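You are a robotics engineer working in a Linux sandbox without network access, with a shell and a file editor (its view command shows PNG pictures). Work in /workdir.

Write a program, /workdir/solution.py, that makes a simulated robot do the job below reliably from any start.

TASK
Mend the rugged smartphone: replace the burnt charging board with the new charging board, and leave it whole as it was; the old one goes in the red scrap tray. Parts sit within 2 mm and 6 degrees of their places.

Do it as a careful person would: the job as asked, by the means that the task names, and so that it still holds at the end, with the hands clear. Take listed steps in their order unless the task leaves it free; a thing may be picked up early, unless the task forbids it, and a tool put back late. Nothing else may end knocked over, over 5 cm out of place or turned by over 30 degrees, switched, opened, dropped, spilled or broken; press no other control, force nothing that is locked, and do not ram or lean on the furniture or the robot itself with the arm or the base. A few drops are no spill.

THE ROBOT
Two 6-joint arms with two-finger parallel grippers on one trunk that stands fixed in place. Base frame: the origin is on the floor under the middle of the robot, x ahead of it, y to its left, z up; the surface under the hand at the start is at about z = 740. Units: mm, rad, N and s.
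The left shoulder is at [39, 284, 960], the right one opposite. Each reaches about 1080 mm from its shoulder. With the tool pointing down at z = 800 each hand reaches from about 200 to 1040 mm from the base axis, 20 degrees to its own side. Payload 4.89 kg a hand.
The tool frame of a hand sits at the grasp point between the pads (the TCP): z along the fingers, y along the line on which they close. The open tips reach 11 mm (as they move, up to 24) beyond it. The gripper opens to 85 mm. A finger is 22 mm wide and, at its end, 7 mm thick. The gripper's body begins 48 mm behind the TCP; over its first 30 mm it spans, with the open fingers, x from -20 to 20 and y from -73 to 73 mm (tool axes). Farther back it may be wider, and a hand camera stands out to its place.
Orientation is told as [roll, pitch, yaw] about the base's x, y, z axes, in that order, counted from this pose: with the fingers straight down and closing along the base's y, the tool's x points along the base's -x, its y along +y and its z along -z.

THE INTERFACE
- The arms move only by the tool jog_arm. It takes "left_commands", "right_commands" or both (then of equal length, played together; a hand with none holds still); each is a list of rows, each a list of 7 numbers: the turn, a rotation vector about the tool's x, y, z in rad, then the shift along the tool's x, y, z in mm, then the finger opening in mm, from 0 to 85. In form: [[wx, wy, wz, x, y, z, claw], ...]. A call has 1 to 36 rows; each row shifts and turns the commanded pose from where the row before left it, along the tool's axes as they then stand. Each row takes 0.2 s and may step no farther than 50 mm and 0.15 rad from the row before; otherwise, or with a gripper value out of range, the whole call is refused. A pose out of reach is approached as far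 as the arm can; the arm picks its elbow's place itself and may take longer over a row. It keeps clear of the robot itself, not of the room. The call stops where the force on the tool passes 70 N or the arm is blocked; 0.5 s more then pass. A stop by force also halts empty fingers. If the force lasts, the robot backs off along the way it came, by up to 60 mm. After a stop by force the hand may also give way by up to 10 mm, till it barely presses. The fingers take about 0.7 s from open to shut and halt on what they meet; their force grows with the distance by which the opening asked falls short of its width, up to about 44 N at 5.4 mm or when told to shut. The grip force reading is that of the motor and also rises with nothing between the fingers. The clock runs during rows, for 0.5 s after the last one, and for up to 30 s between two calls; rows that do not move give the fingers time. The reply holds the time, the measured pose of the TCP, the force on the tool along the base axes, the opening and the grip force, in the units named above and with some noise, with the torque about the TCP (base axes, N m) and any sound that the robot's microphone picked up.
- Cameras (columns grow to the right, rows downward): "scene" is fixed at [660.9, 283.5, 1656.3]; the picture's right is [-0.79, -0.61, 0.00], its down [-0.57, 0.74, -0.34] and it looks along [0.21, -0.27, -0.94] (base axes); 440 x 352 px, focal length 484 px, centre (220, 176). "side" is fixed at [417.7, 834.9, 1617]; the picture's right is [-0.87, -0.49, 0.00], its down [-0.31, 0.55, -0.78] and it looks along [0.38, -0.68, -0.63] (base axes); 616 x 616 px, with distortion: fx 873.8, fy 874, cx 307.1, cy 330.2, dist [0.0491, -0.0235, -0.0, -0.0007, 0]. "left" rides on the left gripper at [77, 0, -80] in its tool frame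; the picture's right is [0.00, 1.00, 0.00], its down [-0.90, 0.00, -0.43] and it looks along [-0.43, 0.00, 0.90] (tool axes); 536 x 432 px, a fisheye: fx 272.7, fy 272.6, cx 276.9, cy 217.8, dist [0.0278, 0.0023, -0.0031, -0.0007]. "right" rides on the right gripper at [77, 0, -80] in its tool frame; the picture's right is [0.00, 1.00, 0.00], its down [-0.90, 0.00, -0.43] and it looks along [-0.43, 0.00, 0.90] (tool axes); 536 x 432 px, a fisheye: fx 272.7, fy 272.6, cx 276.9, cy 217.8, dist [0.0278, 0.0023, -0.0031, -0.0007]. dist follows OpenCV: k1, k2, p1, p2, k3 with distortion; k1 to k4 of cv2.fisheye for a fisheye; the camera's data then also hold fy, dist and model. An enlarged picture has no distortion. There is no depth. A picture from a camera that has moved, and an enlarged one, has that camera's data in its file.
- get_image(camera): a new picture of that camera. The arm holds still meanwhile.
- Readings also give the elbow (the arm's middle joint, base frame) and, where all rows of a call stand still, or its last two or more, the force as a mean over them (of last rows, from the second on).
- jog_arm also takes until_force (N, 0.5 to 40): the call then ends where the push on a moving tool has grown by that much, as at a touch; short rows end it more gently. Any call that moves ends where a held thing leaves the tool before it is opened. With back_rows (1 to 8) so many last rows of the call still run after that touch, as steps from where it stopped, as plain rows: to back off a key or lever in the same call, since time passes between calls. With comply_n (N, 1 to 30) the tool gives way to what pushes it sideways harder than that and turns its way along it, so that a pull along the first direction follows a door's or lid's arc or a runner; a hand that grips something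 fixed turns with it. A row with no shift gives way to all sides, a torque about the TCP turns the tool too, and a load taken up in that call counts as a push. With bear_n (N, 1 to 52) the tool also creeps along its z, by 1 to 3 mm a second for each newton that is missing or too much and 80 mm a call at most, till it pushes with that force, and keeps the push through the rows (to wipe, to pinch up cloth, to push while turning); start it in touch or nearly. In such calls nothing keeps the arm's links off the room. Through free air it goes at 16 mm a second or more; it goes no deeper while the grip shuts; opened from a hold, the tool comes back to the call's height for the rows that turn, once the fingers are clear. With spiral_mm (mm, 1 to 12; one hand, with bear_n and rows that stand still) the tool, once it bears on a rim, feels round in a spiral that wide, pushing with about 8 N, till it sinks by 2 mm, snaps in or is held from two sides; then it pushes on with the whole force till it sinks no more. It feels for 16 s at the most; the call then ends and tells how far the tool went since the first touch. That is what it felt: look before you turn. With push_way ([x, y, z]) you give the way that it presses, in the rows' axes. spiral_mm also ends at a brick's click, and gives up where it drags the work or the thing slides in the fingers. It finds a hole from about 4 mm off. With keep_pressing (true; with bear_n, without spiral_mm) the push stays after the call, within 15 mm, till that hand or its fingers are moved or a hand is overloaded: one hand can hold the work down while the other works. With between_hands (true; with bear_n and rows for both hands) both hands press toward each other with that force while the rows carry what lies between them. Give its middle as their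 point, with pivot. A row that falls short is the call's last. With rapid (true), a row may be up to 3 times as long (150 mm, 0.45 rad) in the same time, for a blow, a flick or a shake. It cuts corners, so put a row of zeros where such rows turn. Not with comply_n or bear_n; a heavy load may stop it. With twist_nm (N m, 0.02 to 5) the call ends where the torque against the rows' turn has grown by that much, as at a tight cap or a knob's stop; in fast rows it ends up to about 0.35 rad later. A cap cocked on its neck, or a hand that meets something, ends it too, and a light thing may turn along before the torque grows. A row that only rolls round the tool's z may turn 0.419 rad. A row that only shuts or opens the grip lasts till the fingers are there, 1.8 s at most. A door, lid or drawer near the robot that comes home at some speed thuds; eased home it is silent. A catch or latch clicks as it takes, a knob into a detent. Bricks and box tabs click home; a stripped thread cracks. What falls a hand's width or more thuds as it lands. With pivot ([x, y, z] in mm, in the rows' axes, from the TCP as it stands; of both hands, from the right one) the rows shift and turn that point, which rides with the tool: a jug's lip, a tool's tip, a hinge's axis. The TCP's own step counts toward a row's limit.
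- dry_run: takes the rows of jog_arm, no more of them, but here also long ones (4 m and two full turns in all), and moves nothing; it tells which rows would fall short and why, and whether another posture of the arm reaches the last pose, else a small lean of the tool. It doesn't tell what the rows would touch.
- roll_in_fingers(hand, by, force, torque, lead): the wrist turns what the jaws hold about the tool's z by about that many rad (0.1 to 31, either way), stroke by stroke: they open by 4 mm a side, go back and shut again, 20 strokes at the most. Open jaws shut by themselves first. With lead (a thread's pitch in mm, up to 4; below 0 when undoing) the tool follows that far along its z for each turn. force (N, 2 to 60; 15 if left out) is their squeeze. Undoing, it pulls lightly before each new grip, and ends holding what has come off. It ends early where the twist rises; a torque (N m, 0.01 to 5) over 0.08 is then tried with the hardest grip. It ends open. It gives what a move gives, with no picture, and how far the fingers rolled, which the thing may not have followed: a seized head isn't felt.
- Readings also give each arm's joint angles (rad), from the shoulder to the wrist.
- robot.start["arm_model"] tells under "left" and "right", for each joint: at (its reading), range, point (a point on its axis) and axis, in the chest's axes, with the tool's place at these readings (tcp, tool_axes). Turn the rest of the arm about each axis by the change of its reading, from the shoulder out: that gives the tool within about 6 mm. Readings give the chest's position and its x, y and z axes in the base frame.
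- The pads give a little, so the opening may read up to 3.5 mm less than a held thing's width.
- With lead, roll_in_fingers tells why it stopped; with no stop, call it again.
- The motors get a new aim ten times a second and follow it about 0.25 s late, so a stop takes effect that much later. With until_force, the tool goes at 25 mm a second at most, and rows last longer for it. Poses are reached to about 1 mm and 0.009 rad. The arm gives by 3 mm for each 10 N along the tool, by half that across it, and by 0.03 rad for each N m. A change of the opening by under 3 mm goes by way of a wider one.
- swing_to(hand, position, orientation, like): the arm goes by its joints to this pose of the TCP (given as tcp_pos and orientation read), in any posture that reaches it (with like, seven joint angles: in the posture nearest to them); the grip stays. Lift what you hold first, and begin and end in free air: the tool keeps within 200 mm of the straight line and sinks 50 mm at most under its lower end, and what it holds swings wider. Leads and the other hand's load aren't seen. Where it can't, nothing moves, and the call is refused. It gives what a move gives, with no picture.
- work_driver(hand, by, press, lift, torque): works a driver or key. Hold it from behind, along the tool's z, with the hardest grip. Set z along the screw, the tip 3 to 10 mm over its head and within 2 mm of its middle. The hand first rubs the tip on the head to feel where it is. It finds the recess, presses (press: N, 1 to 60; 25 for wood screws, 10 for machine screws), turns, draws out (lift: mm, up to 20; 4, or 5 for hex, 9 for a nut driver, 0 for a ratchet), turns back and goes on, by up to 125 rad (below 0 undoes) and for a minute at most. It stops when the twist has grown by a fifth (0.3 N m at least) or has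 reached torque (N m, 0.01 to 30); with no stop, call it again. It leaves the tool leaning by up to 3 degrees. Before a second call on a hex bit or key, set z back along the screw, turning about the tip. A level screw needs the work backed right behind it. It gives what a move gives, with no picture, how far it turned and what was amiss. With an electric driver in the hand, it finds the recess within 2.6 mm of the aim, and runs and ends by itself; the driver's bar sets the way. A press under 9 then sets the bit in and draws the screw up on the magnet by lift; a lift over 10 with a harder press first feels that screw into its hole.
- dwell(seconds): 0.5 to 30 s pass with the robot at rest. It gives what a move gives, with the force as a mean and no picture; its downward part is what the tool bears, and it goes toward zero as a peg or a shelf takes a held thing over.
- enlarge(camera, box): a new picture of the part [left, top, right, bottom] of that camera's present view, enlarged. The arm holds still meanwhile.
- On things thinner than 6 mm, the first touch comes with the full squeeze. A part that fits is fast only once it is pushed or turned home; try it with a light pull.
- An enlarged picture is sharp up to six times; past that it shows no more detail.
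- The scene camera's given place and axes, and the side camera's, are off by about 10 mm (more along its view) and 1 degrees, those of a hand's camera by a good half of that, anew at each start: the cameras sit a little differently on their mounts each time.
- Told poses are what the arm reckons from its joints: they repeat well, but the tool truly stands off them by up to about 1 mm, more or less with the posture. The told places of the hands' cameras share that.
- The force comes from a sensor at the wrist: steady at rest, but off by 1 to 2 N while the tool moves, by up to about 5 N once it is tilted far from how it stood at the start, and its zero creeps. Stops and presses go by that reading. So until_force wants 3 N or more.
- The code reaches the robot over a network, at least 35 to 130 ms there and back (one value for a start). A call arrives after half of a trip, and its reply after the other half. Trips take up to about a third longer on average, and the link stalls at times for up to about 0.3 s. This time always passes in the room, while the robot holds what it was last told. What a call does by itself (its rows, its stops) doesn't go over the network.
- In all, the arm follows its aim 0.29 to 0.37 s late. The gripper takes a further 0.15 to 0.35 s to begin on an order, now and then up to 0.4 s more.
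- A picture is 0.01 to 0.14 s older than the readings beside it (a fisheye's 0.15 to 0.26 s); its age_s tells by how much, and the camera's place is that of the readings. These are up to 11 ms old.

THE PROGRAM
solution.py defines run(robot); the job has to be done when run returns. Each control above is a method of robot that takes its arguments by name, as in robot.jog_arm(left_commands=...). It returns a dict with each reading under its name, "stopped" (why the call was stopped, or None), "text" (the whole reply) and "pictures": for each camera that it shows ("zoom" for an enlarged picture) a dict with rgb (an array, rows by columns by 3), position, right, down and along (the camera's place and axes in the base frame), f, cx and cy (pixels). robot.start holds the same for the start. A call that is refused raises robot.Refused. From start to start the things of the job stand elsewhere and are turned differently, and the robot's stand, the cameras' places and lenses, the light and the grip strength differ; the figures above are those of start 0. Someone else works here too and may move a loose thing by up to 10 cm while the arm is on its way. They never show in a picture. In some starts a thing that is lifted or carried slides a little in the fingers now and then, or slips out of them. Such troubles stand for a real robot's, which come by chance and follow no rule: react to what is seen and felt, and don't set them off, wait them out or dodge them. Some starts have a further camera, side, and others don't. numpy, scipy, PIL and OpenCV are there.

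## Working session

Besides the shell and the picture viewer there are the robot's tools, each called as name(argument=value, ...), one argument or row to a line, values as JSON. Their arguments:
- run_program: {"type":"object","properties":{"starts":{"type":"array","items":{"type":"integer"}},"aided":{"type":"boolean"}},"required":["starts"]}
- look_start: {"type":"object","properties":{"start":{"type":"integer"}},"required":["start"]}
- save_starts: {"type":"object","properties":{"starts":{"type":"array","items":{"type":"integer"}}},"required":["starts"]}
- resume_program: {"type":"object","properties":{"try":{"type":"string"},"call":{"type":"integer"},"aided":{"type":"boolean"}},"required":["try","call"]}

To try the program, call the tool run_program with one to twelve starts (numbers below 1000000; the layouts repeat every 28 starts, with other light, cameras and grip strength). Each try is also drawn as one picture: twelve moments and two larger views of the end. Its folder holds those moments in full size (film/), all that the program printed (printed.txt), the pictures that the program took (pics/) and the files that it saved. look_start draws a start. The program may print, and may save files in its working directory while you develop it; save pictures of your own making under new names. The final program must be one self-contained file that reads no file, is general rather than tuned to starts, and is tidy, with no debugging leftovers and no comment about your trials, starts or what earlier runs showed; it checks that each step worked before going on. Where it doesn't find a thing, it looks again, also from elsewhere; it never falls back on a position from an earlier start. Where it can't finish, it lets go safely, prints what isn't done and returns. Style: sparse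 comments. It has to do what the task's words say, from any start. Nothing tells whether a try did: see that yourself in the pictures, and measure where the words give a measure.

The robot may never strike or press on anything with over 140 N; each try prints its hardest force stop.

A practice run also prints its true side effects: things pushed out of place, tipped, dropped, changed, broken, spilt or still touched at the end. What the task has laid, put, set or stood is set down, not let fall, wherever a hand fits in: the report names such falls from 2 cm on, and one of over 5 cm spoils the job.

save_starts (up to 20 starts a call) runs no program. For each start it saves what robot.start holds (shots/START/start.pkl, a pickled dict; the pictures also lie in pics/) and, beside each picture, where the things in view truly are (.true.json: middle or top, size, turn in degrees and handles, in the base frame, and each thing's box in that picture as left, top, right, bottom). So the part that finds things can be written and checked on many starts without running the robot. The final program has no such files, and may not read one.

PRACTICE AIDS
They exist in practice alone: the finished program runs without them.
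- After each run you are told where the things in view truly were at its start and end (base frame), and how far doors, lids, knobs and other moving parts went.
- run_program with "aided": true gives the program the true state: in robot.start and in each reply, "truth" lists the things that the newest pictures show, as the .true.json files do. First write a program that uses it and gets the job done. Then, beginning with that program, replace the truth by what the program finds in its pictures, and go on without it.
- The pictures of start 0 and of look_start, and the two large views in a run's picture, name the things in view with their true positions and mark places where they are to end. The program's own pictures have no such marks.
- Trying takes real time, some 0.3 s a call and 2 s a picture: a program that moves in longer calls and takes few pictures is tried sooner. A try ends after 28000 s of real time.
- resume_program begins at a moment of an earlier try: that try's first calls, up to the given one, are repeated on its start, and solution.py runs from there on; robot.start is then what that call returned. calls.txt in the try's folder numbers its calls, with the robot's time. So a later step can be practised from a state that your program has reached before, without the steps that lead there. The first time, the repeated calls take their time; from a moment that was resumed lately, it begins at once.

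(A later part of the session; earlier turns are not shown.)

run_program(
  starts=[1,2,4,5,6,7,9,10],
  aided=true,
)

```text
start 1: the program ran to its end; ended at 387 s after 284 calls; force stops 0; side effects: none; picture: runs/020_start1/film.png
truly, at the start (base frame, mm): charging board middle [706.0, 1.0, 753.0], turned -82.0 degrees; back cover middle [837.0, 100.0, 774.0], turned -90.0 degrees; rugged phone frame middle [837.0, 100.0, 763.0], turned -90.0 degrees; camera module middle [878.0, 112.0, 768.0], turned -90.0 degrees; corner guard middle [897.0, 123.0, 774.0], turned -90.0 degrees; corner guard middle [897.0, 77.0, 774.0], turned -90.0 degrees; corner guard middle [777.0, 123.0, 774.0], turned -90.0 degrees; corner guard middle [777.0, 77.0, 774.0], turned -90.0 degrees; red scrap tray top [962.0, -70.0, 744.0], turned -90.0 degrees; yellow lead middle [731.0, -467.0, 742.0]; cover rest middle [797.0, 345.0, 745.0], turned -90.0 degrees; spares rest middle [706.0, 1.0, 745.0], turned -82.0 degrees; pin block middle [872.0, -90.0, 745.0], turned -90.0 degrees; yellow small plug middle [849.0, -444.0, 744.0], turned -90.0 degrees; yellow wide plug middle [849.0, -492.0, 744.0], turned -90.0 degrees
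truly, at the end (base frame, mm): phone battery middle [831.0, 100.0, 761.0], turned -90.0 degrees; charging board middle [788.0, 100.0, 762.0], turned -90.0 degrees; back cover middle [818.0, 220.0, 745.0], turned -94.0 degrees; rugged phone frame middle [837.0, 100.0, 763.0], turned -90.0 degrees; main board middle [876.0, 100.0, 761.0], turned -90.0 degrees; camera module middle [878.0, 112.0, 768.0], turned -90.0 degrees; loudspeaker middle [784.0, 100.0, 766.0], turned -90.0 degrees; link cable middle [830.0, 95.0, 767.0], turned -90.0 degrees; corner guard middle [872.0, -70.0, 751.0], turned -90.0 degrees; corner guard middle [872.0, -29.0, 751.0], turned -105.0 degrees; corner guard middle [872.0, -149.0, 751.0], turned -120.0 degrees; corner guard middle [872.0, -110.0, 751.0], turned -105.0 degrees; burnt charging board middle [957.0, -68.0, 746.0], turned -105.0 degrees; red scrap tray top [962.0, -70.0, 744.0], turned -90.0 degrees; spares rest middle [706.0, 1.0, 745.0], turned -82.0 degrees; pin block middle [872.0, -90.0, 745.0], turned -90.0 degrees

start 2: the program ran to its end; ended at 508 s after 373 calls; force stops 0; side effects: none; picture: runs/020_start2/film.png
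truly, at the start (base frame, mm): charging board middle [715.0, 37.0, 753.0], turned -59.0 degrees; back cover middle [837.0, 150.0, 774.0], turned -90.0 degrees; rugged phone frame middle [837.0, 150.0, 763.0], turned -90.0 degrees; camera module middle [878.0, 162.0, 768.0], turned -90.0 degrees; corner guard middle [897.0, 173.0, 774.0], turned -90.0 degrees; corner guard middle [897.0, 127.0, 774.0], turned -90.0 degrees; corner guard middle [777.0, 173.0, 774.0], turned -90.0 degrees; corner guard middle [777.0, 127.0, 774.0], turned -90.0 degrees; red scrap tray top [962.0, -20.0, 744.0], turned -90.0 degrees; cover rest middle [797.0, 395.0, 745.0], turned -90.0 degrees; spares rest middle [715.0, 37.0, 745.0], turned -59.0 degrees; pin block middle [872.0, -40.0, 745.0], turned -90.0 degrees
truly, at the end (base frame, mm): charging board middle [788.0, 150.0, 762.0], turned -90.0 degrees; back cover middle [837.0, 149.0, 774.0], turned -90.0 degrees; rugged phone frame middle [837.0, 150.0, 763.0], turned -90.0 degrees; main board middle [876.0, 150.0, 761.0], turned -90.0 degrees; camera module middle [878.0, 162.0, 768.0], turned -90.0 degrees; corner guard middle [897.0, 173.0, 774.0], turned -90.0 degrees; corner guard middle [897.0, 127.0, 774.0], turned -90.0 degrees; corner guard middle [777.0, 173.0, 774.0], turned -90.0 degrees; corner guard middle [777.0, 127.0, 774.0], turned -90.0 degrees; burnt charging board middle [958.0, -18.0, 746.0], turned -105.0 degrees; red scrap tray top [962.0, -20.0, 744.0], turned -90.0 degrees; spares rest middle [715.0, 37.0, 745.0], turned -59.0 degrees; pin block middle [872.0, -40.0, 745.0], turned -90.0 degrees; scrap tray middle [962.0, -20.0, 752.0], turned -90.0 degrees; cover rest middle [797.0, 395.0, 745.0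], turned -90.0 degrees; leaflet middle [1146.0, 104.0, 873.0], turned -94.0 degrees

start 4: the program crashed; ended at 249 s after 177 calls; force stops 0; side effects: none; picture: runs/020_start4/film.png
truly, at the start (base frame, mm): charging board middle [604.0, -20.0, 753.0], turned -95.0 degrees; back cover middle [787.0, 50.0, 774.0], turned -90.0 degrees; rugged phone frame middle [787.0, 50.0, 763.0], turned -90.0 degrees; camera module middle [828.0, 62.0, 768.0], turned -90.0 degrees; corner guard middle [847.0, 73.0, 774.0], turned -90.0 degrees; corner guard middle [847.0, 27.0, 774.0], turned -90.0 degrees; corner guard middle [727.0, 73.0, 774.0], turned -90.0 degrees; corner guard middle [727.0, 27.0, 774.0], turned -90.0 degrees; red scrap tray top [723.0, -183.0, 744.0], turned 23.0 degrees; scrap tray middle [723.0, -183.0, 752.0], turned 23.0 degrees; pin block middle [822.0, -140.0, 745.0], turned -90.0 degrees; cover rest middle [747.0, 295.0, 745.0], turned -90.0 degrees; yellow small plug middle [799.0, -494.0, 744.0], turned -90.0 degrees; yellow lead middle [681.0, -517.0, 742.0]; loan phone middle [926.0, -455.0, 773.0], turned -90.0 degrees; spares rest middle [604.0, -20.0, 745.0], turned -95.0 degrees
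truly, at the end (base frame, mm): phone battery middle [781.0, 50.0, 761.0], turned -90.0 degrees; charging board middle [604.0, -20.0, 753.0], turned -95.0 degrees; back cover middle [748.0, 295.0, 756.0], turned -90.0 degrees; rugged phone frame middle [787.0, 50.0, 763.0], turned -90.0 degrees; main board middle [826.0, 50.0, 761.0], turned -90.0 degrees; camera module middle [828.0, 62.0, 768.0], turned -90.0 degrees; loudspeaker middle [767.0, 195.0, 743.0], turned -90.0 degrees; link cable middle [780.0, 150.0, 742.0], turned -90.0 degrees; corner guard middle [822.0, -120.0, 751.0], turned -90.0 degrees; corner guard middle [822.0, -80.0, 751.0], turned -90.0 degrees; corner guard middle [822.0, -200.0, 751.0], turned -120.0 degrees; corner guard middle [822.0, -160.0, 751.0], turned -105.0 degrees; burnt charging board middle [723.0, -183.0, 746.0], turned -90.0 degrees; red scrap tray top [723.0, -183.0, 744.0], turned 23.0 degrees; scrap tray middle [723.0, -183.0, 752.0], turned 23.0 degrees; pin block middle [822.0, -140.0, 745.0], turned -90.0 degrees
Traceback (most recent call last):
  File "solution.py", line 248, in run
    place('charging board', seat, pick('charging board', tpose(others[0]), GB, 26, 34), 26, 30)
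                                  ~~~~^^^^^^^^^^^^^^^^^^^^^^^^^^^^^^^^^^^^^^^^^^^^^^^^
  File "solution.py", line 168, in pick
    shot('look ' + name, P[:3, 3] + [0, 0, 3], 170 if 'cover' in name else 110 if 'cable' in name else 70)
    ~~~~^^^^^^^^^^^^^^^^^^^^^^^^^^^^^^^^^^^^^^^^^^^^^^^^^^^^^^^^^^^^^^^^^^^^^^^^^^^^^^^^^^^^^^^^^^^^^^^^^^
  File "solution.py", line 134, in shot
    r = robot.enlarge(camera='left', box=[int(max(0, u - h)), int(max(0, w - h)), int(min(536, u + h)), int(min(432, w + h))]); pic = r['pictures']['zoom']
Refused: the box must be [left, top, right, bottom]

start 5: the program ran to its end; ended at 323 s after 237 calls; force stops 0; side effects: none; picture: runs/020_start5/film.png
truly, at the start (base frame, mm): charging board middle [709.0, 16.0, 753.0], turned -55.0 degrees; back cover middle [837.0, 100.0, 774.0], turned -90.0 degrees; rugged phone frame middle [837.0, 100.0, 763.0], turned -90.0 degrees; camera module middle [878.0, 112.0, 768.0], turned -90.0 degrees; corner guard middle [897.0, 123.0, 774.0], turned -90.0 degrees; corner guard middle [897.0, 77.0, 774.0], turned -90.0 degrees; corner guard middle [777.0, 123.0, 774.0], turned -90.0 degrees; corner guard middle [777.0, 77.0, 774.0], turned -90.0 degrees; red scrap tray top [962.0, -70.0, 744.0], turned -90.0 degrees; spares rest middle [709.0, 16.0, 745.0], turned -55.0 degrees; cover rest middle [797.0, 345.0, 745.0], turned -90.0 degrees; pin block middle [872.0, -90.0, 745.0], turned -90.0 degrees
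truly, at the end (base frame, mm): phone battery middle [831.0, 100.0, 761.0], turned -90.0 degrees; charging board middle [788.0, 100.0, 762.0], turned -90.0 degrees; back cover middle [814.0, 247.0, 746.0], turned -86.0 degrees; rugged phone frame middle [837.0, 100.0, 763.0], turned -90.0 degrees; main board middle [876.0, 100.0, 761.0], turned -90.0 degrees; camera module middle [878.0, 112.0, 768.0], turned -90.0 degrees; loudspeaker middle [784.0, 100.0, 766.0], turned -90.0 degrees; link cable middle [830.0, 95.0, 767.0], turned -90.0 degrees; corner guard middle [872.0, -70.0, 751.0], turned -90.0 degrees; corner guard middle [871.0, -30.0, 751.0], turned -105.0 degrees; corner guard middle [872.0, -150.0, 751.0], turned -120.0 degrees; corner guard middle [872.0, -110.0, 751.0], turned -105.0 degrees; burnt charging board middle [957.0, -68.0, 746.0], turned -105.0 degrees; red scrap tray top [962.0, -70.0, 744.0], turned -90.0 degrees; spares rest middle [709.0, 16.0, 745.0], turned -55.0 degrees; pin block middle [872.0, -90.0, 745.0], turned -90.0 degrees

start 6: the program ran to its end; ended at 262 s after 189 calls; force stops 0; side effects: none; picture: runs/020_start6/film.png
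truly, at the start (base frame, mm): charging board middle [780.0, -72.0, 753.0], turned -126.0 degrees; back cover middle [837.0, 50.0, 774.0], turned -90.0 degrees; rugged phone frame middle [837.0, 50.0, 763.0], turned -90.0 degrees; camera module middle [878.0, 62.0, 768.0], turned -90.0 degrees; corner guard middle [897.0, 73.0, 774.0], turned -90.0 degrees; corner guard middle [897.0, 27.0, 774.0], turned -90.0 degrees; corner guard middle [777.0, 73.0, 774.0], turned -90.0 degrees; corner guard middle [777.0, 27.0, 774.0], turned -90.0 degrees; red scrap tray top [670.0, -71.0, 744.0], turned 55.0 degrees; scrap tray middle [670.0, -71.0, 752.0], turned 55.0 degrees; cover rest middle [797.0, 295.0, 745.0], turned -90.0 degrees; spares rest middle [780.0, -72.0, 745.0], turned -126.0 degrees; pin block middle [872.0, -140.0, 745.0], turned -90.0 degrees; yellow lead middle [731.0, -517.0, 742.0]; yellow small plug middle [849.0, -494.0, 744.0], turned -90.0 degrees; yellow wide plug middle [849.0, -542.0, 744.0], turned -90.0 degrees
truly, at the end (base frame, mm): phone battery middle [831.0, 50.0, 761.0], turned -90.0 degrees; charging board middle [780.0, -72.0, 753.0], turned -126.0 degrees; back cover middle [797.0, 295.0, 756.0], turned -90.0 degrees; rugged phone frame middle [837.0, 50.0, 763.0], turned -90.0 degrees; main board middle [876.0, 50.0, 761.0], turned -90.0 degrees; camera module middle [878.0, 62.0, 768.0], turned -90.0 degrees; loudspeaker middle [817.0, 196.0, 743.0], turned -90.0 degrees; link cable middle [830.0, 150.0, 742.0], turned -90.0 degrees; corner guard middle [873.0, -119.0, 751.0], turned -105.0 degrees; corner guard middle [873.0, -80.0, 751.0], turned -105.0 degrees; corner guard middle [872.0, -199.0, 751.0], turned -120.0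 degrees; corner guard middle [872.0, -159.0, 751.0], turned -105.0 degrees; burnt charging board middle [670.0, -68.0, 746.0], turned -92.0 degrees; red scrap tray top [670.0, -71.0, 744.0], turned 55.0 degrees; spares rest middle [780.0, -72.0, 745.0], turned -126.0 degrees; scrap tray middle [670.0, -71.0, 752.0], turned 55.0 degrees

start 7: the program ran to its end; ended at 537 s after 404 calls; force stops 0; side effects: none; picture: runs/020_start7/film.png
truly, at the start (base frame, mm): charging board middle [760.0, 60.0, 753.0], turned -91.0 degrees; back cover middle [787.0, 150.0, 774.0], turned -90.0 degrees; rugged phone frame middle [787.0, 150.0, 763.0], turned -90.0 degrees; camera module middle [828.0, 162.0, 768.0], turned -90.0 degrees; corner guard middle [847.0, 173.0, 774.0], turned -90.0 degrees; corner guard middle [847.0, 127.0, 774.0], turned -90.0 degrees; corner guard middle [727.0, 173.0, 774.0], turned -90.0 degrees; corner guard middle [727.0, 127.0, 774.0], turned -90.0 degrees; red scrap tray top [633.0, 151.0, 744.0], turned 5.0 degrees; cover rest middle [747.0, 395.0, 745.0], turned -90.0 degrees; pin block middle [822.0, -40.0, 745.0], turned -90.0 degrees; scrap tray middle [633.0, 151.0, 752.0], turned 5.0 degrees; spares rest middle [760.0, 60.0, 745.0], turned -91.0 degrees; yellow lead middle [681.0, -417.0, 742.0]; yellow small plug middle [799.0, -394.0, 744.0], turned -90.0 degrees; loan phone middle [926.0, -355.0, 773.0], turned -90.0 degrees
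truly, at the end (base frame, mm): charging board middle [738.0, 150.0, 762.0], turned -90.0 degrees; back cover middle [787.0, 149.0, 774.0], turned -90.0 degrees; rugged phone frame middle [787.0, 150.0, 763.0], turned -90.0 degrees; main board middle [826.0, 150.0, 761.0], turned -90.0 degrees; camera module middle [828.0, 162.0, 768.0], turned -90.0 degrees; corner guard middle [847.0, 173.0, 774.0], turned -90.0 degrees; corner guard middle [847.0, 127.0, 774.0], turned -90.0 degrees; corner guard middle [727.0, 173.0, 774.0], turned -90.0 degrees; corner guard middle [727.0, 127.0, 774.0], turned -90.0 degrees; burnt charging board middle [633.0, 151.0, 746.0], turned -90.0 degrees; red scrap tray top [633.0, 151.0, 744.0], turned 5.0 degrees; spares rest middle [760.0, 60.0, 745.0], turned -91.0 degrees; scrap tray middle [633.0, 151.0, 752.0], turned 5.0 degrees; pin block middle [822.0, -40.0, 745.0], turned -90.0 degrees; yellow lead middle [681.0, -417.0, 742.0]; yellow small plug middle [799.0, -394.0, 744.0], turned -90.0 degrees

start 9: the program ran to its end; ended at 233 s after 164 calls; force stops 0; side effects: none; picture: runs/020_start9/film.png
truly, at the start (base frame, mm): charging board middle [867.0, 109.0, 753.0], turned -94.0 degrees; back cover middle [887.0, 200.0, 774.0], turned -90.0 degrees; rugged phone frame middle [887.0, 200.0, 763.0], turned -90.0 degrees; camera module middle [928.0, 212.0, 768.0], turned -90.0 degrees; corner guard middle [947.0, 223.0, 774.0], turned -90.0 degrees; corner guard middle [947.0, 177.0, 774.0], turned -90.0 degrees; corner guard middle [827.0, 223.0, 774.0], turned -90.0 degrees; corner guard middle [827.0, 177.0, 774.0], turned -90.0 degrees; red scrap tray top [723.0, 159.0, 744.0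], turned -96.0 degrees; cover rest middle [847.0, 445.0, 745.0], turned -90.0 degrees; scrap tray middle [723.0, 159.0, 752.0], turned -96.0 degrees; pin block middle [922.0, 10.0, 745.0], turned -90.0 degrees; spares rest middle [867.0, 109.0, 745.0], turned -94.0 degrees; yellow lead middle [781.0, -367.0, 742.0]; yellow small plug middle [899.0, -344.0, 744.0], turned -90.0 degrees
truly, at the end (base frame, mm): phone battery middle [881.0, 200.0, 761.0], turned -90.0 degrees; charging board middle [867.0, 109.0, 753.0], turned -94.0 degrees; back cover middle [847.0, 445.0, 756.0], turned -90.0 degrees; rugged phone frame middle [887.0, 200.0, 763.0], turned -90.0 degrees; main board middle [926.0, 200.0, 761.0], turned -90.0 degrees; camera module middle [928.0, 212.0, 768.0], turned -90.0 degrees; loudspeaker middle [867.0, 345.0, 743.0], turned -90.0 degrees; link cable middle [880.0, 300.0, 742.0], turned -90.0 degrees; corner guard middle [922.0, 29.0, 751.0], turned -105.0 degrees; corner guard middle [922.0, 69.0, 751.0], turned -90.0 degrees; corner guard middle [922.0, -50.0, 751.0], turned -105.0 degrees; corner guard middle [922.0, -10.0, 751.0], turned -105.0 degrees; burnt charging board middle [844.0, 207.0, 765.0], turned -40.0 degrees; red scrap tray top [723.0, 159.0, 744.0], turned -96.0 degrees; spares rest middle [867.0, 109.0, 745.0], turned -94.0 degrees; scrap tray middle [723.0, 159.0, 752.0], turned -96.0 degrees

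start 10: the program ran to its end; ended at 516 s after 372 calls; force stops 0; side effects: none; picture: runs/020_start10/film.png
truly, at the start (base frame, mm): charging board middle [657.0, 33.0, 753.0], turned -66.0 degrees; back cover middle [837.0, 100.0, 774.0], turned -90.0 degrees; rugged phone frame middle [837.0, 100.0, 763.0], turned -90.0 degrees; camera module middle [878.0, 112.0, 768.0], turned -90.0 degrees; corner guard middle [897.0, 123.0, 774.0], turned -90.0 degrees; corner guard middle [897.0, 77.0, 774.0], turned -90.0 degrees; corner guard middle [777.0, 123.0, 774.0], turned -90.0 degrees; corner guard middle [777.0, 77.0, 774.0], turned -90.0 degrees; red scrap tray top [962.0, -70.0, 744.0], turned -90.0 degrees; cover rest middle [797.0, 345.0, 745.0], turned -90.0 degrees; spares rest middle [657.0, 33.0, 745.0], turned -66.0 degrees
truly, at the end (base frame, mm): charging board middle [788.0, 100.0, 762.0], turned -90.0 degrees; back cover middle [837.0, 100.0, 774.0], turned -90.0 degrees; rugged phone frame middle [837.0, 100.0, 763.0], turned -90.0 degrees; main board middle [876.0, 100.0, 761.0], turned -90.0 degrees; camera module middle [878.0, 112.0, 768.0], turned -90.0 degrees; corner guard middle [897.0, 123.0, 774.0], turned -90.0 degrees; corner guard middle [897.0, 77.0, 774.0], turned -90.0 degrees; corner guard middle [777.0, 123.0, 774.0], turned -90.0 degrees; corner guard middle [777.0, 77.0, 774.0], turned -90.0 degrees; burnt charging board middle [957.0, -69.0, 746.0], turned -105.0 degrees; red scrap tray top [962.0, -70.0, 744.0], turned -90.0 degrees; spares rest middle [657.0, 33.0, 745.0], turned -66.0 degrees; pin block middle [872.0, -90.0, 745.0], turned -90.0 degrees; scrap tray middle [962.0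, -70.0, 752.0], turned -90.0 degrees; cover rest middle [797.0, 345.0, 745.0], turned -90.0 degrees; leaflet middle [1159.0, 30.0, 873.0], turned -96.0 degrees
```

```bash
cd /workdir; for d in runs/020_*; do echo $d $(wc -l < $d/notes.txt); grep -v -E '^(grip|down|lean|touch|tray)' $d/notes.txt | cut -c1-260; done
```

```text
runs/020_start1 44
!! SLID overburnt charging board 259.1 [952.2, -68.9, 784.1] [0.1, 0.5, 1.0] 26.0   [-0.1  0.6 -1.8] {'name': 'burnt charging board', 'centre': [956.0, -69.0, 760.0], 'size': [26.0, 22.0, 5.0], 'yaw': -105.0, 'tilt': 12, 'foot_top_z': [756.0, 765.0]}
!! LOST 383.3 [825.5, 171.1, 815.1] [-0.7, 0.4, -0.2] 0.0 the held thing left the tool 
    387.0 [796.6, 80.1, 949.8] [-0.1, -0.6, 0.4] 85.3   charging board [788.0, 100.0, 762.0] -90.0 0 [760.0, 765.0]
    387.0 [796.6, 80.1, 949.8] [-0.1, -0.6, 0.4] 85.3   back cover [818.0, 220.0, 745.0] -94.0 0 [740.0, 750.0]
    387.0 [796.6, 80.1, 949.8] [-0.1, -0.6, 0.4] 85.3   loudspeaker [784.0, 100.0, 766.0] -90.0 0 [764.0, 769.0]
    387.0 [796.6, 80.1, 949.8] [-0.1, -0.6, 0.4] 85.3   link cable [830.0, 95.0, 767.0] -90.0 0 [765.0, 769.0]
    387.0 [796.6, 80.1, 949.8] [-0.1, -0.6, 0.4] 85.3   corner guard [872.0, -70.0, 751.0] -90.0 0 [744.0, 759.0]
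    387.0 [796.6, 80.1, 949.8] [-0.1, -0.6, 0.4] 85.3   corner guard [872.0, -29.0, 751.0] -105.0 0 [744.0, 759.0]
    387.0 [796.6, 80.1, 949.8] [-0.1, -0.6, 0.4] 85.3   corner guard [872.0, -149.0, 751.0] -120.0 0 [744.0, 759.0]
    387.0 [796.6, 80.1, 949.8] [-0.1, -0.6, 0.4] 85.3   corner guard [872.0, -110.0, 751.0] -105.0 0 [744.0, 759.0]
    387.0 [796.6, 80.1, 949.8] [-0.1, -0.6, 0.4] 85.3   burnt charging board [957.0, -68.0, 746.0] -105.0 0 [744.0, 749.0]
runs/020_start10 45
!! SLID overburnt charging board 249.3 [952.9, -66.8, 783.9] [0.9, 1.7, 0.9] 26.0   [-0.6  0.4 -2.1] {'name': 'burnt charging board', 'centre': [956.0, -68.0, 760.0], 'size': [26.0, 22.0, 5.0], 'yaw': -105.0, 'tilt': 12, 'foot_top_z': [756.0, 765.0]}
runs/020_start2 49
!! SLID overburnt charging board 231.4 [955.5, -17.9, 782.7] [-0.8, 0.3, -0.2] 25.9   [ 0.4  0.8 -1.2] {'name': 'burnt charging board', 'centre': [957.0, -18.0, 760.0], 'size': [26.0, 22.0, 5.0], 'yaw': -105.0, 'tilt': 6, 'foot_top_z': [756.0, 764.0]}
!! SLID liftedback cover 363.1 [797.1, 394.8, 815.3] [-0.5, -0.1, -1.2] 35.9   [ 0.   0.1 -3.8] {'name': 'back cover', 'centre': [797.0, 395.0, 790.0], 'size': [62.0, 136.0, 10.0], 'yaw': -90.0, 'tilt': 1, 'foot_top_z': [784.0, 796.0]}
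!! SLID overback cover 367.7 [838.0, 150.2, 809.2] [0.0, -0.1, -0.5] 35.9   [ 0.1 -0.3 -3.7] {'name': 'back cover', 'centre': [838.0, 150.0, 784.0], 'size': [62.0, 136.0, 10.0], 'yaw': -90.0, 'tilt': 1, 'foot_top_z': [778.0, 790.0]}
runs/020_start4 22
runs/020_start5 41
!! SLID liftedlink cable 166.4 [830.0, 94.9, 816.0] [-0.7, -0.3, -0.5] 10.0  ['pop'] [0.3 0.1 0. ] {'name': 'link cable', 'centre': [830.0, 95.0, 793.0], 'size': [10.0, 74.0, 4.0], 'yaw': -90.0, 'tilt': 2, 'foot_top_z': [791.0, 795.0]}
!! SLID overlink cable 169.7 [830.8, 199.5, 777.1] [-0.6, 0.3, 0.8] 10.0   [ 0.5 -0.5 -0.1] {'name': 'link cable', 'centre': [831.0, 199.0, 754.0], 'size': [10.0, 74.0, 4.0], 'yaw': -90.0, 'tilt': 2, 'foot_top_z': [752.0, 757.0]}
!! SLID overburnt charging board 219.3 [952.8, -67.3, 784.0] [0.3, -0.8, 0.5] 26.0   [ 0.1  0.7 -1.8] {'name': 'burnt charging board', 'centre': [957.0, -68.0, 760.0], 'size': [26.0, 22.0, 5.0], 'yaw': -105.0, 'tilt': 12, 'foot_top_z': [756.0, 765.0]}
!! LOST 320.2 [821.6, 191.7, 816.3] [-0.8, 0.4, -0.7] 0.0 the held thing left the tool 
    323.4 [796.9, 80.4, 950.1] [0.0, -0.4, 0.1] 85.2   charging board [788.0, 100.0, 762.0] -90.0 0 [760.0, 765.0]
    323.4 [796.9, 80.4, 950.1] [0.0, -0.4, 0.1] 85.2   back cover [814.0, 247.0, 746.0] -86.0 3 [740.0, 753.0]
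    323.4 [796.9, 80.4, 950.1] [0.0, -0.4, 0.1] 85.2   loudspeaker [784.0, 100.0, 766.0] -90.0 0 [764.0, 769.0]
    323.4 [796.9, 80.4, 950.1] [0.0, -0.4, 0.1] 85.2   link cable [830.0, 95.0, 767.0] -90.0 0 [765.0, 769.0]
    323.4 [796.9, 80.4, 950.1] [0.0, -0.4, 0.1] 85.2   corner guard [872.0, -70.0, 751.0] -90.0 0 [744.0, 759.0]
    323.4 [796.9, 80.4, 950.1] [0.0, -0.4, 0.1] 85.2   corner guard [871.0, -30.0, 751.0] -105.0 0 [744.0, 759.0]
    323.4 [796.9, 80.4, 950.1] [0.0, -0.4, 0.1] 85.2   corner guard [872.0, -150.0, 751.0] -120.0 0 [744.0, 759.0]
    323.4 [796.9, 80.4, 950.1] [0.0, -0.4, 0.1] 85.2   corner guard [872.0, -110.0, 751.0] -105.0 0 [744.0, 759.0]
runs/020_start6 35
!! LOST 258.1 [670.4, -71.8, 781.3] [0.7, -0.6, -1.2] 0.0 the held thing left the tool 
    261.6 [796.4, 29.8, 950.2] [0.2, -0.8, -0.6] 85.3   charging board [780.0, -72.0, 753.0] -126.0 0 [751.0, 756.0]
    261.6 [796.4, 29.8, 950.2] [0.2, -0.8, -0.6] 85.3   back cover [797.0, 295.0, 756.0] -90.0 0 [751.0, 761.0]
    261.6 [796.4, 29.8, 950.2] [0.2, -0.8, -0.6] 85.3   loudspeaker [817.0, 196.0, 743.0] -90.0 0 [740.0, 745.0]
    261.6 [796.4, 29.8, 950.2] [0.2, -0.8, -0.6] 85.3   link cable [830.0, 150.0, 742.0] -90.0 0 [740.0, 744.0]
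    261.6 [796.4, 29.8, 950.2] [0.2, -0.8, -0.6] 85.3   corner guard [873.0, -119.0, 751.0] -105.0 0 [744.0, 759.0]
    261.6 [796.4, 29.8, 950.2] [0.2, -0.8, -0.6] 85.3   corner guard [873.0, -80.0, 751.0] -105.0 0 [744.0, 759.0]
    261.6 [796.4, 29.8, 950.2] [0.2, -0.8, -0.6] 85.3   corner guard [872.0, -199.0, 751.0] -120.0 0 [744.0, 759.0]
    261.6 [796.4, 29.8, 950.2] [0.2, -0.8, -0.6] 85.3   corner guard [872.0, -159.0, 751.0] -105.0 0 [744.0, 759.0]
    261.6 [796.4, 29.8, 950.2] [0.2, -0.8, -0.6] 85.3   burnt charging board [670.0, -68.0, 746.0] -92.0 0 [744.0, 749.0]
runs/020_start7 48
!! SLID overback cover 157.9 [747.6, 395.3, 788.8] [1.0, -0.2, -0.3] 36.0   [ 0.4 -0.3 -2. ] {'name': 'back cover', 'centre': [748.0, 395.0, 765.0], 'size': [62.0, 136.0, 10.0], 'yaw': -90.0, 'tilt': 1, 'foot_top_z': [760.0, 771.0]}
runs/020_start9 30
!! LOST 229.2 [839.5, 200.4, 816.0] [-0.6, -0.6, 0.1] 0.0 the held thing left the tool 
    233.0 [846.9, 179.7, 949.7] [-0.3, 0.1, 0.5] 84.8   charging board [867.0, 109.0, 753.0] -94.0 0 [751.0, 756.0]
    233.0 [846.9, 179.7, 949.7] [-0.3, 0.1, 0.5] 84.8   back cover [847.0, 445.0, 756.0] -90.0 0 [751.0, 761.0]
    233.0 [846.9, 179.7, 949.7] [-0.3, 0.1, 0.5] 84.8   loudspeaker [867.0, 345.0, 743.0] -90.0 0 [740.0, 745.0]
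    233.0 [846.9, 179.7, 949.7] [-0.3, 0.1, 0.5] 84.8   link cable [880.0, 300.0, 742.0] -90.0 0 [740.0, 744.0]
    233.0 [846.9, 179.7, 949.7] [-0.3, 0.1, 0.5] 84.8   corner guard [922.0, 29.0, 751.0] -105.0 0 [744.0, 759.0]
    233.0 [846.9, 179.7, 949.7] [-0.3, 0.1, 0.5] 84.8   corner guard [922.0, 69.0, 751.0] -90.0 0 [744.0, 759.0]
    233.0 [846.9, 179.7, 949.7] [-0.3, 0.1, 0.5] 84.8   corner guard [922.0, -50.0, 751.0] -105.0 0 [744.0, 759.0]
    233.0 [846.9, 179.7, 949.7] [-0.3, 0.1, 0.5] 84.8   corner guard [922.0, -10.0, 751.0] -105.0 0 [744.0, 759.0]
    233.0 [846.9, 179.7, 949.7] [-0.3, 0.1, 0.5] 84.8   burnt charging board [844.0, 207.0, 765.0] -40.0 11 [760.0, 770.0]
```

```bash
cd /workdir; ls; ls dev; cat dev/m.py; cat dev/a1.py
```

```text
dev
pics
runs
shots
solution.py
start0
tmp
a1.py
base.py
c1.py
c2.py
col.py
ds.py
dump.py
e1.py
e2.py
e3.py
kin.py
m.py
mont.py
show3.py
v0.py
import math

import cv2
import numpy as np
from scipy.ndimage import gaussian_filter1d
from scipy.spatial.transform import Rotation

inv, norm = np.linalg.inv, np.linalg.norm
DOWN = np.diag([-1.0, 1.0, -1.0, 1.0])


def shift(x=0.0, y=0.0, z=0.0):
    T = np.eye(4)
    T[:3, 3] = x, y, z
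    return T


def turn(x=0.0, y=0.0, z=0.0):
    T = np.eye(4)
    T[:3, :3] = cv2.Rodrigues(np.array([x, y, z], float))[0]
    return T


def spin(T):
    return Rotation.from_matrix(T[:3, :3]).as_rotvec()


def heading(T):
    return math.atan2(-T[0, 1], T[1, 1])


def apply(T, points):
    return points @ T[:3, :3].T + T[:3, 3]


def tip(opening):
    return np.interp(opening, [0, 15, 30, 45, 60, 85], [24.2, 24.5, 23.6, 21.9, 19.0, 11.1])


class Hand:
    def __init__(self, robot, side):
        self.robot, self.side = robot, side
        self.heard = []
        self.read(robot.start)
        self.aim, self.claw = self.pose.copy(), min(85.0, self.opening)
        model = robot.start['arm_model'][side]
        points, n, z = np.array(model['point']), np.array(model['axis'][1]), np.array(model['tool_axes'][2])
        wrist = points[6] + z * ((points[5] - points[6]) @ z)
        self.base = points[0] + robot.start['chest position']
        self.span = sum(norm(np.cross(points[b] - points[a], n)) for a, b in ((1, 3), (3, 4)))
        self.length, self.link = norm(model['tcp'] - wrist), norm(wrist - points[5])
        self.offset = (wrist - points[0]) @ n

    def read(self, reply):
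        self.reply = reply
        self.pose = np.eye(4)
        self.pose[:3, :3] = Rotation.from_euler('xyz', reply[self.side + '_orientation']).as_matrix() @ DOWN[:3, :3]
        self.pose[:3, 3] = reply[self.side + '_tcp_pos']
        self.force = np.array(reply[self.side + '_force'])
        self.opening = reply[self.side + '_opening']
        self.stopped = reply.get('stopped') or ''
        self.heard += [line for line in reply.get('text', '').split('\n') if line.startswith('heard')]

    def slack(self, T):
        """How many mm the arm could still stretch at this tool pose."""
        w = T[:3, 3] - self.length * T[:3, 2] - self.base
        a = math.atan2(w[1], w[0]) - math.asin(np.clip(self.offset / math.hypot(w[0], w[1]), -1, 1))
        n = np.array([-math.sin(a), math.cos(a), 0])
        link = np.cross(T[:3, 2], n)
        return self.span - 9 - norm(w - self.offset * n - self.link * link / norm(link))

    def play(self, rows, **options):
        self.read(self.robot.jog_arm(**{self.side + '_commands': rows}, **options))
        self.claw = rows[-1][6]
        for row in rows:
            self.aim = self.aim @ shift(*row[3:6]) @ turn(*row[:3])
        off = inv(self.aim) @ self.pose
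        if self.stopped or options or norm(off[:3, 3]) > 2.5 or norm(spin(off)) > 0.02:
            self.aim = self.pose.copy()
        return not self.stopped

    def move(self, *goals, step=45.0, claw=None, rest=0, **options):
        claw = float(self.claw if claw is None else claw)
        rows, T = [], self.aim
        for goal in goals:
            w, d = spin(inv(T) @ goal), goal[:3, 3] - T[:3, 3]
            n = max(1, math.ceil(norm(d) / step), math.ceil(norm(w) / 0.14))
            for i in range(n):
                rows.append([float(v) for v in (*w / n, *(T @ turn(*w * i / n))[:3, :3].T @ d / n, claw)])
            T = goal
        rows += [[0.0] * 6 + [claw]] * rest
        return all(self.play(rows[i:i + 36], **options) for i in range(0, len(rows), 36))

    def grip(self, claw):
        self.play([[0.0] * 6 + [float(claw)]])

    def rise(self, height, step=45.0, **options):
        return self.move(shift(z=height) @ self.aim, step=step, **options)

    def centre(self, goal, within=0.3):
        """The arm lands up to 1 mm off; it steps aside and comes back until it stands true."""
        for k in range(10):
            miss = goal[:3, 3] - self.pose[:3, 3]
            twist = spin(goal @ inv(self.pose))
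            if norm(miss[:2]) < within + 0.03 * k and norm(twist) < 0.007 + 0.001 * k:
                break
            T = turn(*twist * (abs(twist) > 0.0045)) @ self.aim
            T[:3, 3] = self.aim[:3, 3] + 0.7 * miss
            self.move(shift(2 * math.cos(2.4 * k), 2 * math.sin(2.4 * k), 2) @ T, T)
        return k


CAM = np.array([77, 0, -80.0]); AX = np.array([[0, 1, 0], [-0.903, 0, -0.43], [-0.43, 0, 0.903]])


def run(robot):
    import pickle
    H = Hand(robot, 'left')
    log = []
    state = dict(truth=robot.start['truth'])

    notes = open('notes.txt', 'w')
    def say(tag, *a):
        print(tag, H.reply['time_s'], H.pose[:3, 3].round(1).tolist(), H.force.tolist(), H.opening, H.stopped.split(': ')[-1][:28], [h[7:] for h in H.heard] or '', *a, file=notes, flush=True)
        H.heard.clear()

    def shot(tag, point=None, size=60):
        if point is None:
            r = robot.get_image(camera='left'); pic = r['pictures']['left']
        else:
            v = AX @ (apply(inv(H.pose), np.array(point, float)) - CAM)
            th = math.atan2(math.hypot(v[0], v[1]), v[2]); k = 272.7 * th * (1 + 0.0278 * th * th) / math.hypot(v[0], v[1])
            u, w, h = 276.9 + k * v[0], 217.8 + k * v[1], 272.7 * size / norm(v) / 2
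            r = robot.enlarge(camera='left', box=[int(max(0, u - h)), int(max(0, w - h)), int(min(536, u + h)), int(min(432, w + h))]); pic = r['pictures']['zoom']
        state['truth'] = r['truth']
        pic = dict(pic); pic['rgb'] = cv2.imencode('.png', pic['rgb'])[1]
        log.append(dict(tag=tag, pic=pic, T=H.pose.copy(), opening=H.opening, truth=r['truth']))

    def true(name, near=None, truth=None):
        c = [t for t in truth or state['truth'] if t['name'] == name]
        if not c: return None
        return min(c, key=lambda t: norm(np.subtract(t.get('centre', t.get('top'))[:2], near[:2]))) if near is not None else c[0]

    def tpose(t, dz=0):
        return shift(*t['centre'][:2], t['foot_top_z'][0] + dz) @ turn(z=math.radians(t['yaw'] + 90))

    def grasp(corner, lean, width):
        return shift(corner[0], 0, corner[1]) @ turn(y=-lean) @ DOWN @ shift(-11, 0, -tip(width))

    def travel(T, z=822, **kw):
        a, b = H.aim.copy(), T.copy()
        a[2, 3] = max(a[2, 3], min(z, 822)); b[2, 3] = max(z, T[2, 3])
        return H.move(a, b, T, **kw)

    def held(tag, name, G):
        P = H.pose @ inv(G)
        shot(tag + ' ' + name, P[:3, 3] + [0, 0, 3], 170 if 'cover' in name else 100 if 'cable' in name else 60)
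        t = true(name, P[:3, 3])
        if t:
            e = np.array([*t['centre'][:2], t['foot_top_z'][0] + (6 if 'guard' in name else 0)]) - P[:3, 3]
            if norm(e) > 1.6 or t['tilt'] > 1: say('!! SLID ' + tag + name, e.round(1), t)

    def pick(name, P, G, width, gap):
        T = P @ G
        V = shift(z=50) @ T
        while H.slack(V) < 0: V = shift(*-H.pose[:2, 3] / 300, 0) @ V
        travel(V, claw=max(gap, 45), rest=3)
        shot('look ' + name, P[:3, 3] + [0, 0, 3], 170 if 'cover' in name else 110 if 'cable' in name else 70)
        t = true(name, P[:3, 3])
        if t and norm(np.subtract(t['centre'][:2], P[:2, 3])) > 2:
            say('!! MOVED ' + name, P[:3, 3], t)
            if t['tilt'] > 5: raise RuntimeError
            return pick(name, tpose(t, 6 if 'guard' in name else 0), G, width, gap)
        H.move(shift(z=12) @ T, claw=gap)
        k = H.centre(shift(z=12) @ T)
        H.move(shift(z=T[2, 3] - H.pose[2, 3]) @ H.aim, step=2, until_force=3)
        e = H.pose[:3, 3] - T[:3, 3]; st = H.stopped
        H.grip(0)
        say('grip ' + name, k, e.round(1), 'TOUCH' if st else '')
        G = inv(P) @ H.pose
        H.rise(6, step=1.5); H.rise(max(10, 816 - H.pose[2, 3]), rest=3, step=15)
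        if abs(H.opening - width) > 1.5: say('!! LOST'); shot('lost'); raise RuntimeError
        held('lifted', name, G)
        return G

    def place(name, P, G, width, gap, snap=False):
        T = P @ G
        travel(shift(z=12) @ T, z=816, rest=3, step=18)
        if abs(H.opening - width) > 1.5 or H.stopped: say('!! LOST'); shot('lost'); raise RuntimeError
        held('over', name, G)
        for n in range(5):
            k = H.centre(shift(z=12) @ T)
            H.move(shift(z=T[2, 3] + 3 - H.pose[2, 3]) @ H.aim, step=2, until_force=3)
            if not H.stopped: H.rise(-7, step=1, until_force=3)
            e = H.pose[:3, 3] - T[:3, 3]
            snapped = any('snap' in h for h in H.heard)
            say('down ' + name, k, e.round(1))
            if e[2] < 0.9 or snapped or n == 4: break
            H.move(shift(z=12) @ T)
        H.grip(gap); H.rise(14, step=5)
        V = shift(z=45) @ T
        while H.slack(V) < 0: V = shift(*-H.pose[:2, 3] / 300, 0) @ V
        H.move(V, rest=3, claw=max(gap, 45))
        shot('after ' + name, P[:3, 3] + [0, 0, 3], 170 if 'cover' in name else 110 if 'cable' in name else 70)
        t = true(name, P[:3, 3])
        if H.heard or not t or norm(np.subtract(t['centre'][:2], P[:2, 3])) > 1.5 or t['tilt']: say('after', t)

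    try:
        T0 = robot.start['truth']
        X, Y = true('rugged phone frame')['centre'][:2]
        phone = shift(X, Y, 740)
        H.move(shift(X - 60, Y - 60, 1000) @ DOWN, rest=3); shot('high')
        T1 = state['truth'] + T0
        for tag, p, yaw in [('y90', [0, 0, 850], 1.57), ('y-90', [0, 0, 850], -1.57), ('l', [-10, 60, 850], 0), ('r', [-10, -50, 850], 0)]:
            H.move(shift(X + p[0], Y + p[1], p[2]) @ turn(z=yaw) @ DOWN, rest=3); shot('cal ' + tag, [X, Y, 775], 150)
        H.move(shift(X, Y, 815) @ DOWN, claw=0, rest=3); H.rise(-20, step=1, until_force=3); say('touch')
        log.append(dict(tag='touch', T=H.pose.copy())); H.rise(15)
        block = true('pin block', truth=T1)['centre']; rest = true('cover rest', truth=T1)['centre']
        corners = [(60.2, -23.2), (60.2, 23.2), (-60.2, -23.2), (-60.2, 23.2)]
        plans = []
        for (cx, cy), dy in zip(corners, (60, 20, -20, -60)):
            seat = phone @ shift(cx, cy, 32)
            for lean, yaw in [(l, y) for l in np.radians(np.arange(0, 41, 2)) for y in np.radians([0, -15, -30, -40])]:
                G = grasp((-11 + 6 * min(1, lean / 0.4), 1.0 - 0.5 * min(1, lean / 0.4)), lean, 15)
                hole = shift(block[0], block[1] + dy, 750) @ turn(z=yaw)
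                if min(H.slack(shift(z=20) @ seat @ G), H.slack(shift(z=40) @ hole @ G)) > 0: break
            say('lean', round(math.degrees(lean)), round(math.degrees(yaw)))
            plans.append((seat, hole, G))
        V = shift(block[0] - 40, block[1] + 20, 850) @ turn(z=-0.3) @ turn(y=-0.3) @ DOWN
        while H.slack(V) < 0: V = shift(-3, 1, 0) @ V
        travel(V, claw=85, rest=3); shot('block', block, 190)
        for seat, hole, G in plans:
            place('corner guard', hole, pick('corner guard', seat, G, 14.8, 26), 14.8, 26)
        others = [true(n, truth=T1) for n in ('charging board', 'scrap tray')]
        tray = true('red scrap tray', truth=T1)
        jobs = [('back cover', phone @ shift(0, 0, 29), shift(rest[0], rest[1], 751), grasp((-11, 4), 0, 36), 36, 50),
                ('link cable', phone @ shift(-7, -5, 25), phone @ shift(-7, 100, 0.3), grasp((-11, 0.2), 0, 10), 9.9, 20),
                ('loudspeaker', phone @ shift(-53.3, 0, 24), phone @ shift(-20, 145, 0.3), grasp((-0.7, 1), 0, 26), 26, 30)]
        for name, seat, park, G, width, gap in jobs:
            place(name, park, pick(name, seat, G, width, gap), width, gap)
        seat, GB = phone @ shift(-49, 0, 20), grasp((-2, -0.2), 0.3, 26)
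        G = pick('burnt charging board', seat, GB, 26, 32)
        for lean, yaw in [(l, y) for l in np.radians(np.arange(0, 25, 2)) for y in np.radians([0, -15, -30, -40])]:
            P = shift(*tray['top']) @ turn(z=yaw) @ shift(-5 * (lean > 0), 0, 11 * math.sin(lean)) @ turn(y=-lean)
            if H.slack(shift(z=40) @ P @ G) > 0: break
        say('tray lean', round(math.degrees(lean)), round(math.degrees(yaw)))
        place('burnt charging board', P, G, 26, 32)
        place('charging board', seat, pick('charging board', tpose(others[0]), GB, 26, 34), 26, 30)
        for name, seat, park, G, width, gap in jobs[::-1]:
            place(name, seat, pick(name, park, G, width, gap), width, gap)
        for seat, hole, G in plans[::-1]:
            place('corner guard', seat, pick('corner guard', hole, G, 14.8, 26), 14.8, 26)
        H.move(shift(X - 60, Y - 60, 1000) @ DOWN, rest=3); shot('end')
    except RuntimeError:
        H.rise(60, claw=85); H.move(shift(X - 40, Y - 20, 950) @ DOWN, rest=3); shot('fail')
        for t in state['truth']:
            if any(w in t['name'] for w in ('guard', 'charging', 'loud', 'link', 'back')): say('   ', t['name'], t['centre'], t['yaw'], t['tilt'], t['foot_top_z'])
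    finally:
        pickle.dump(dict(log=log, truth=T0, X=X, Y=Y), open('data.pkl', 'wb'))
```

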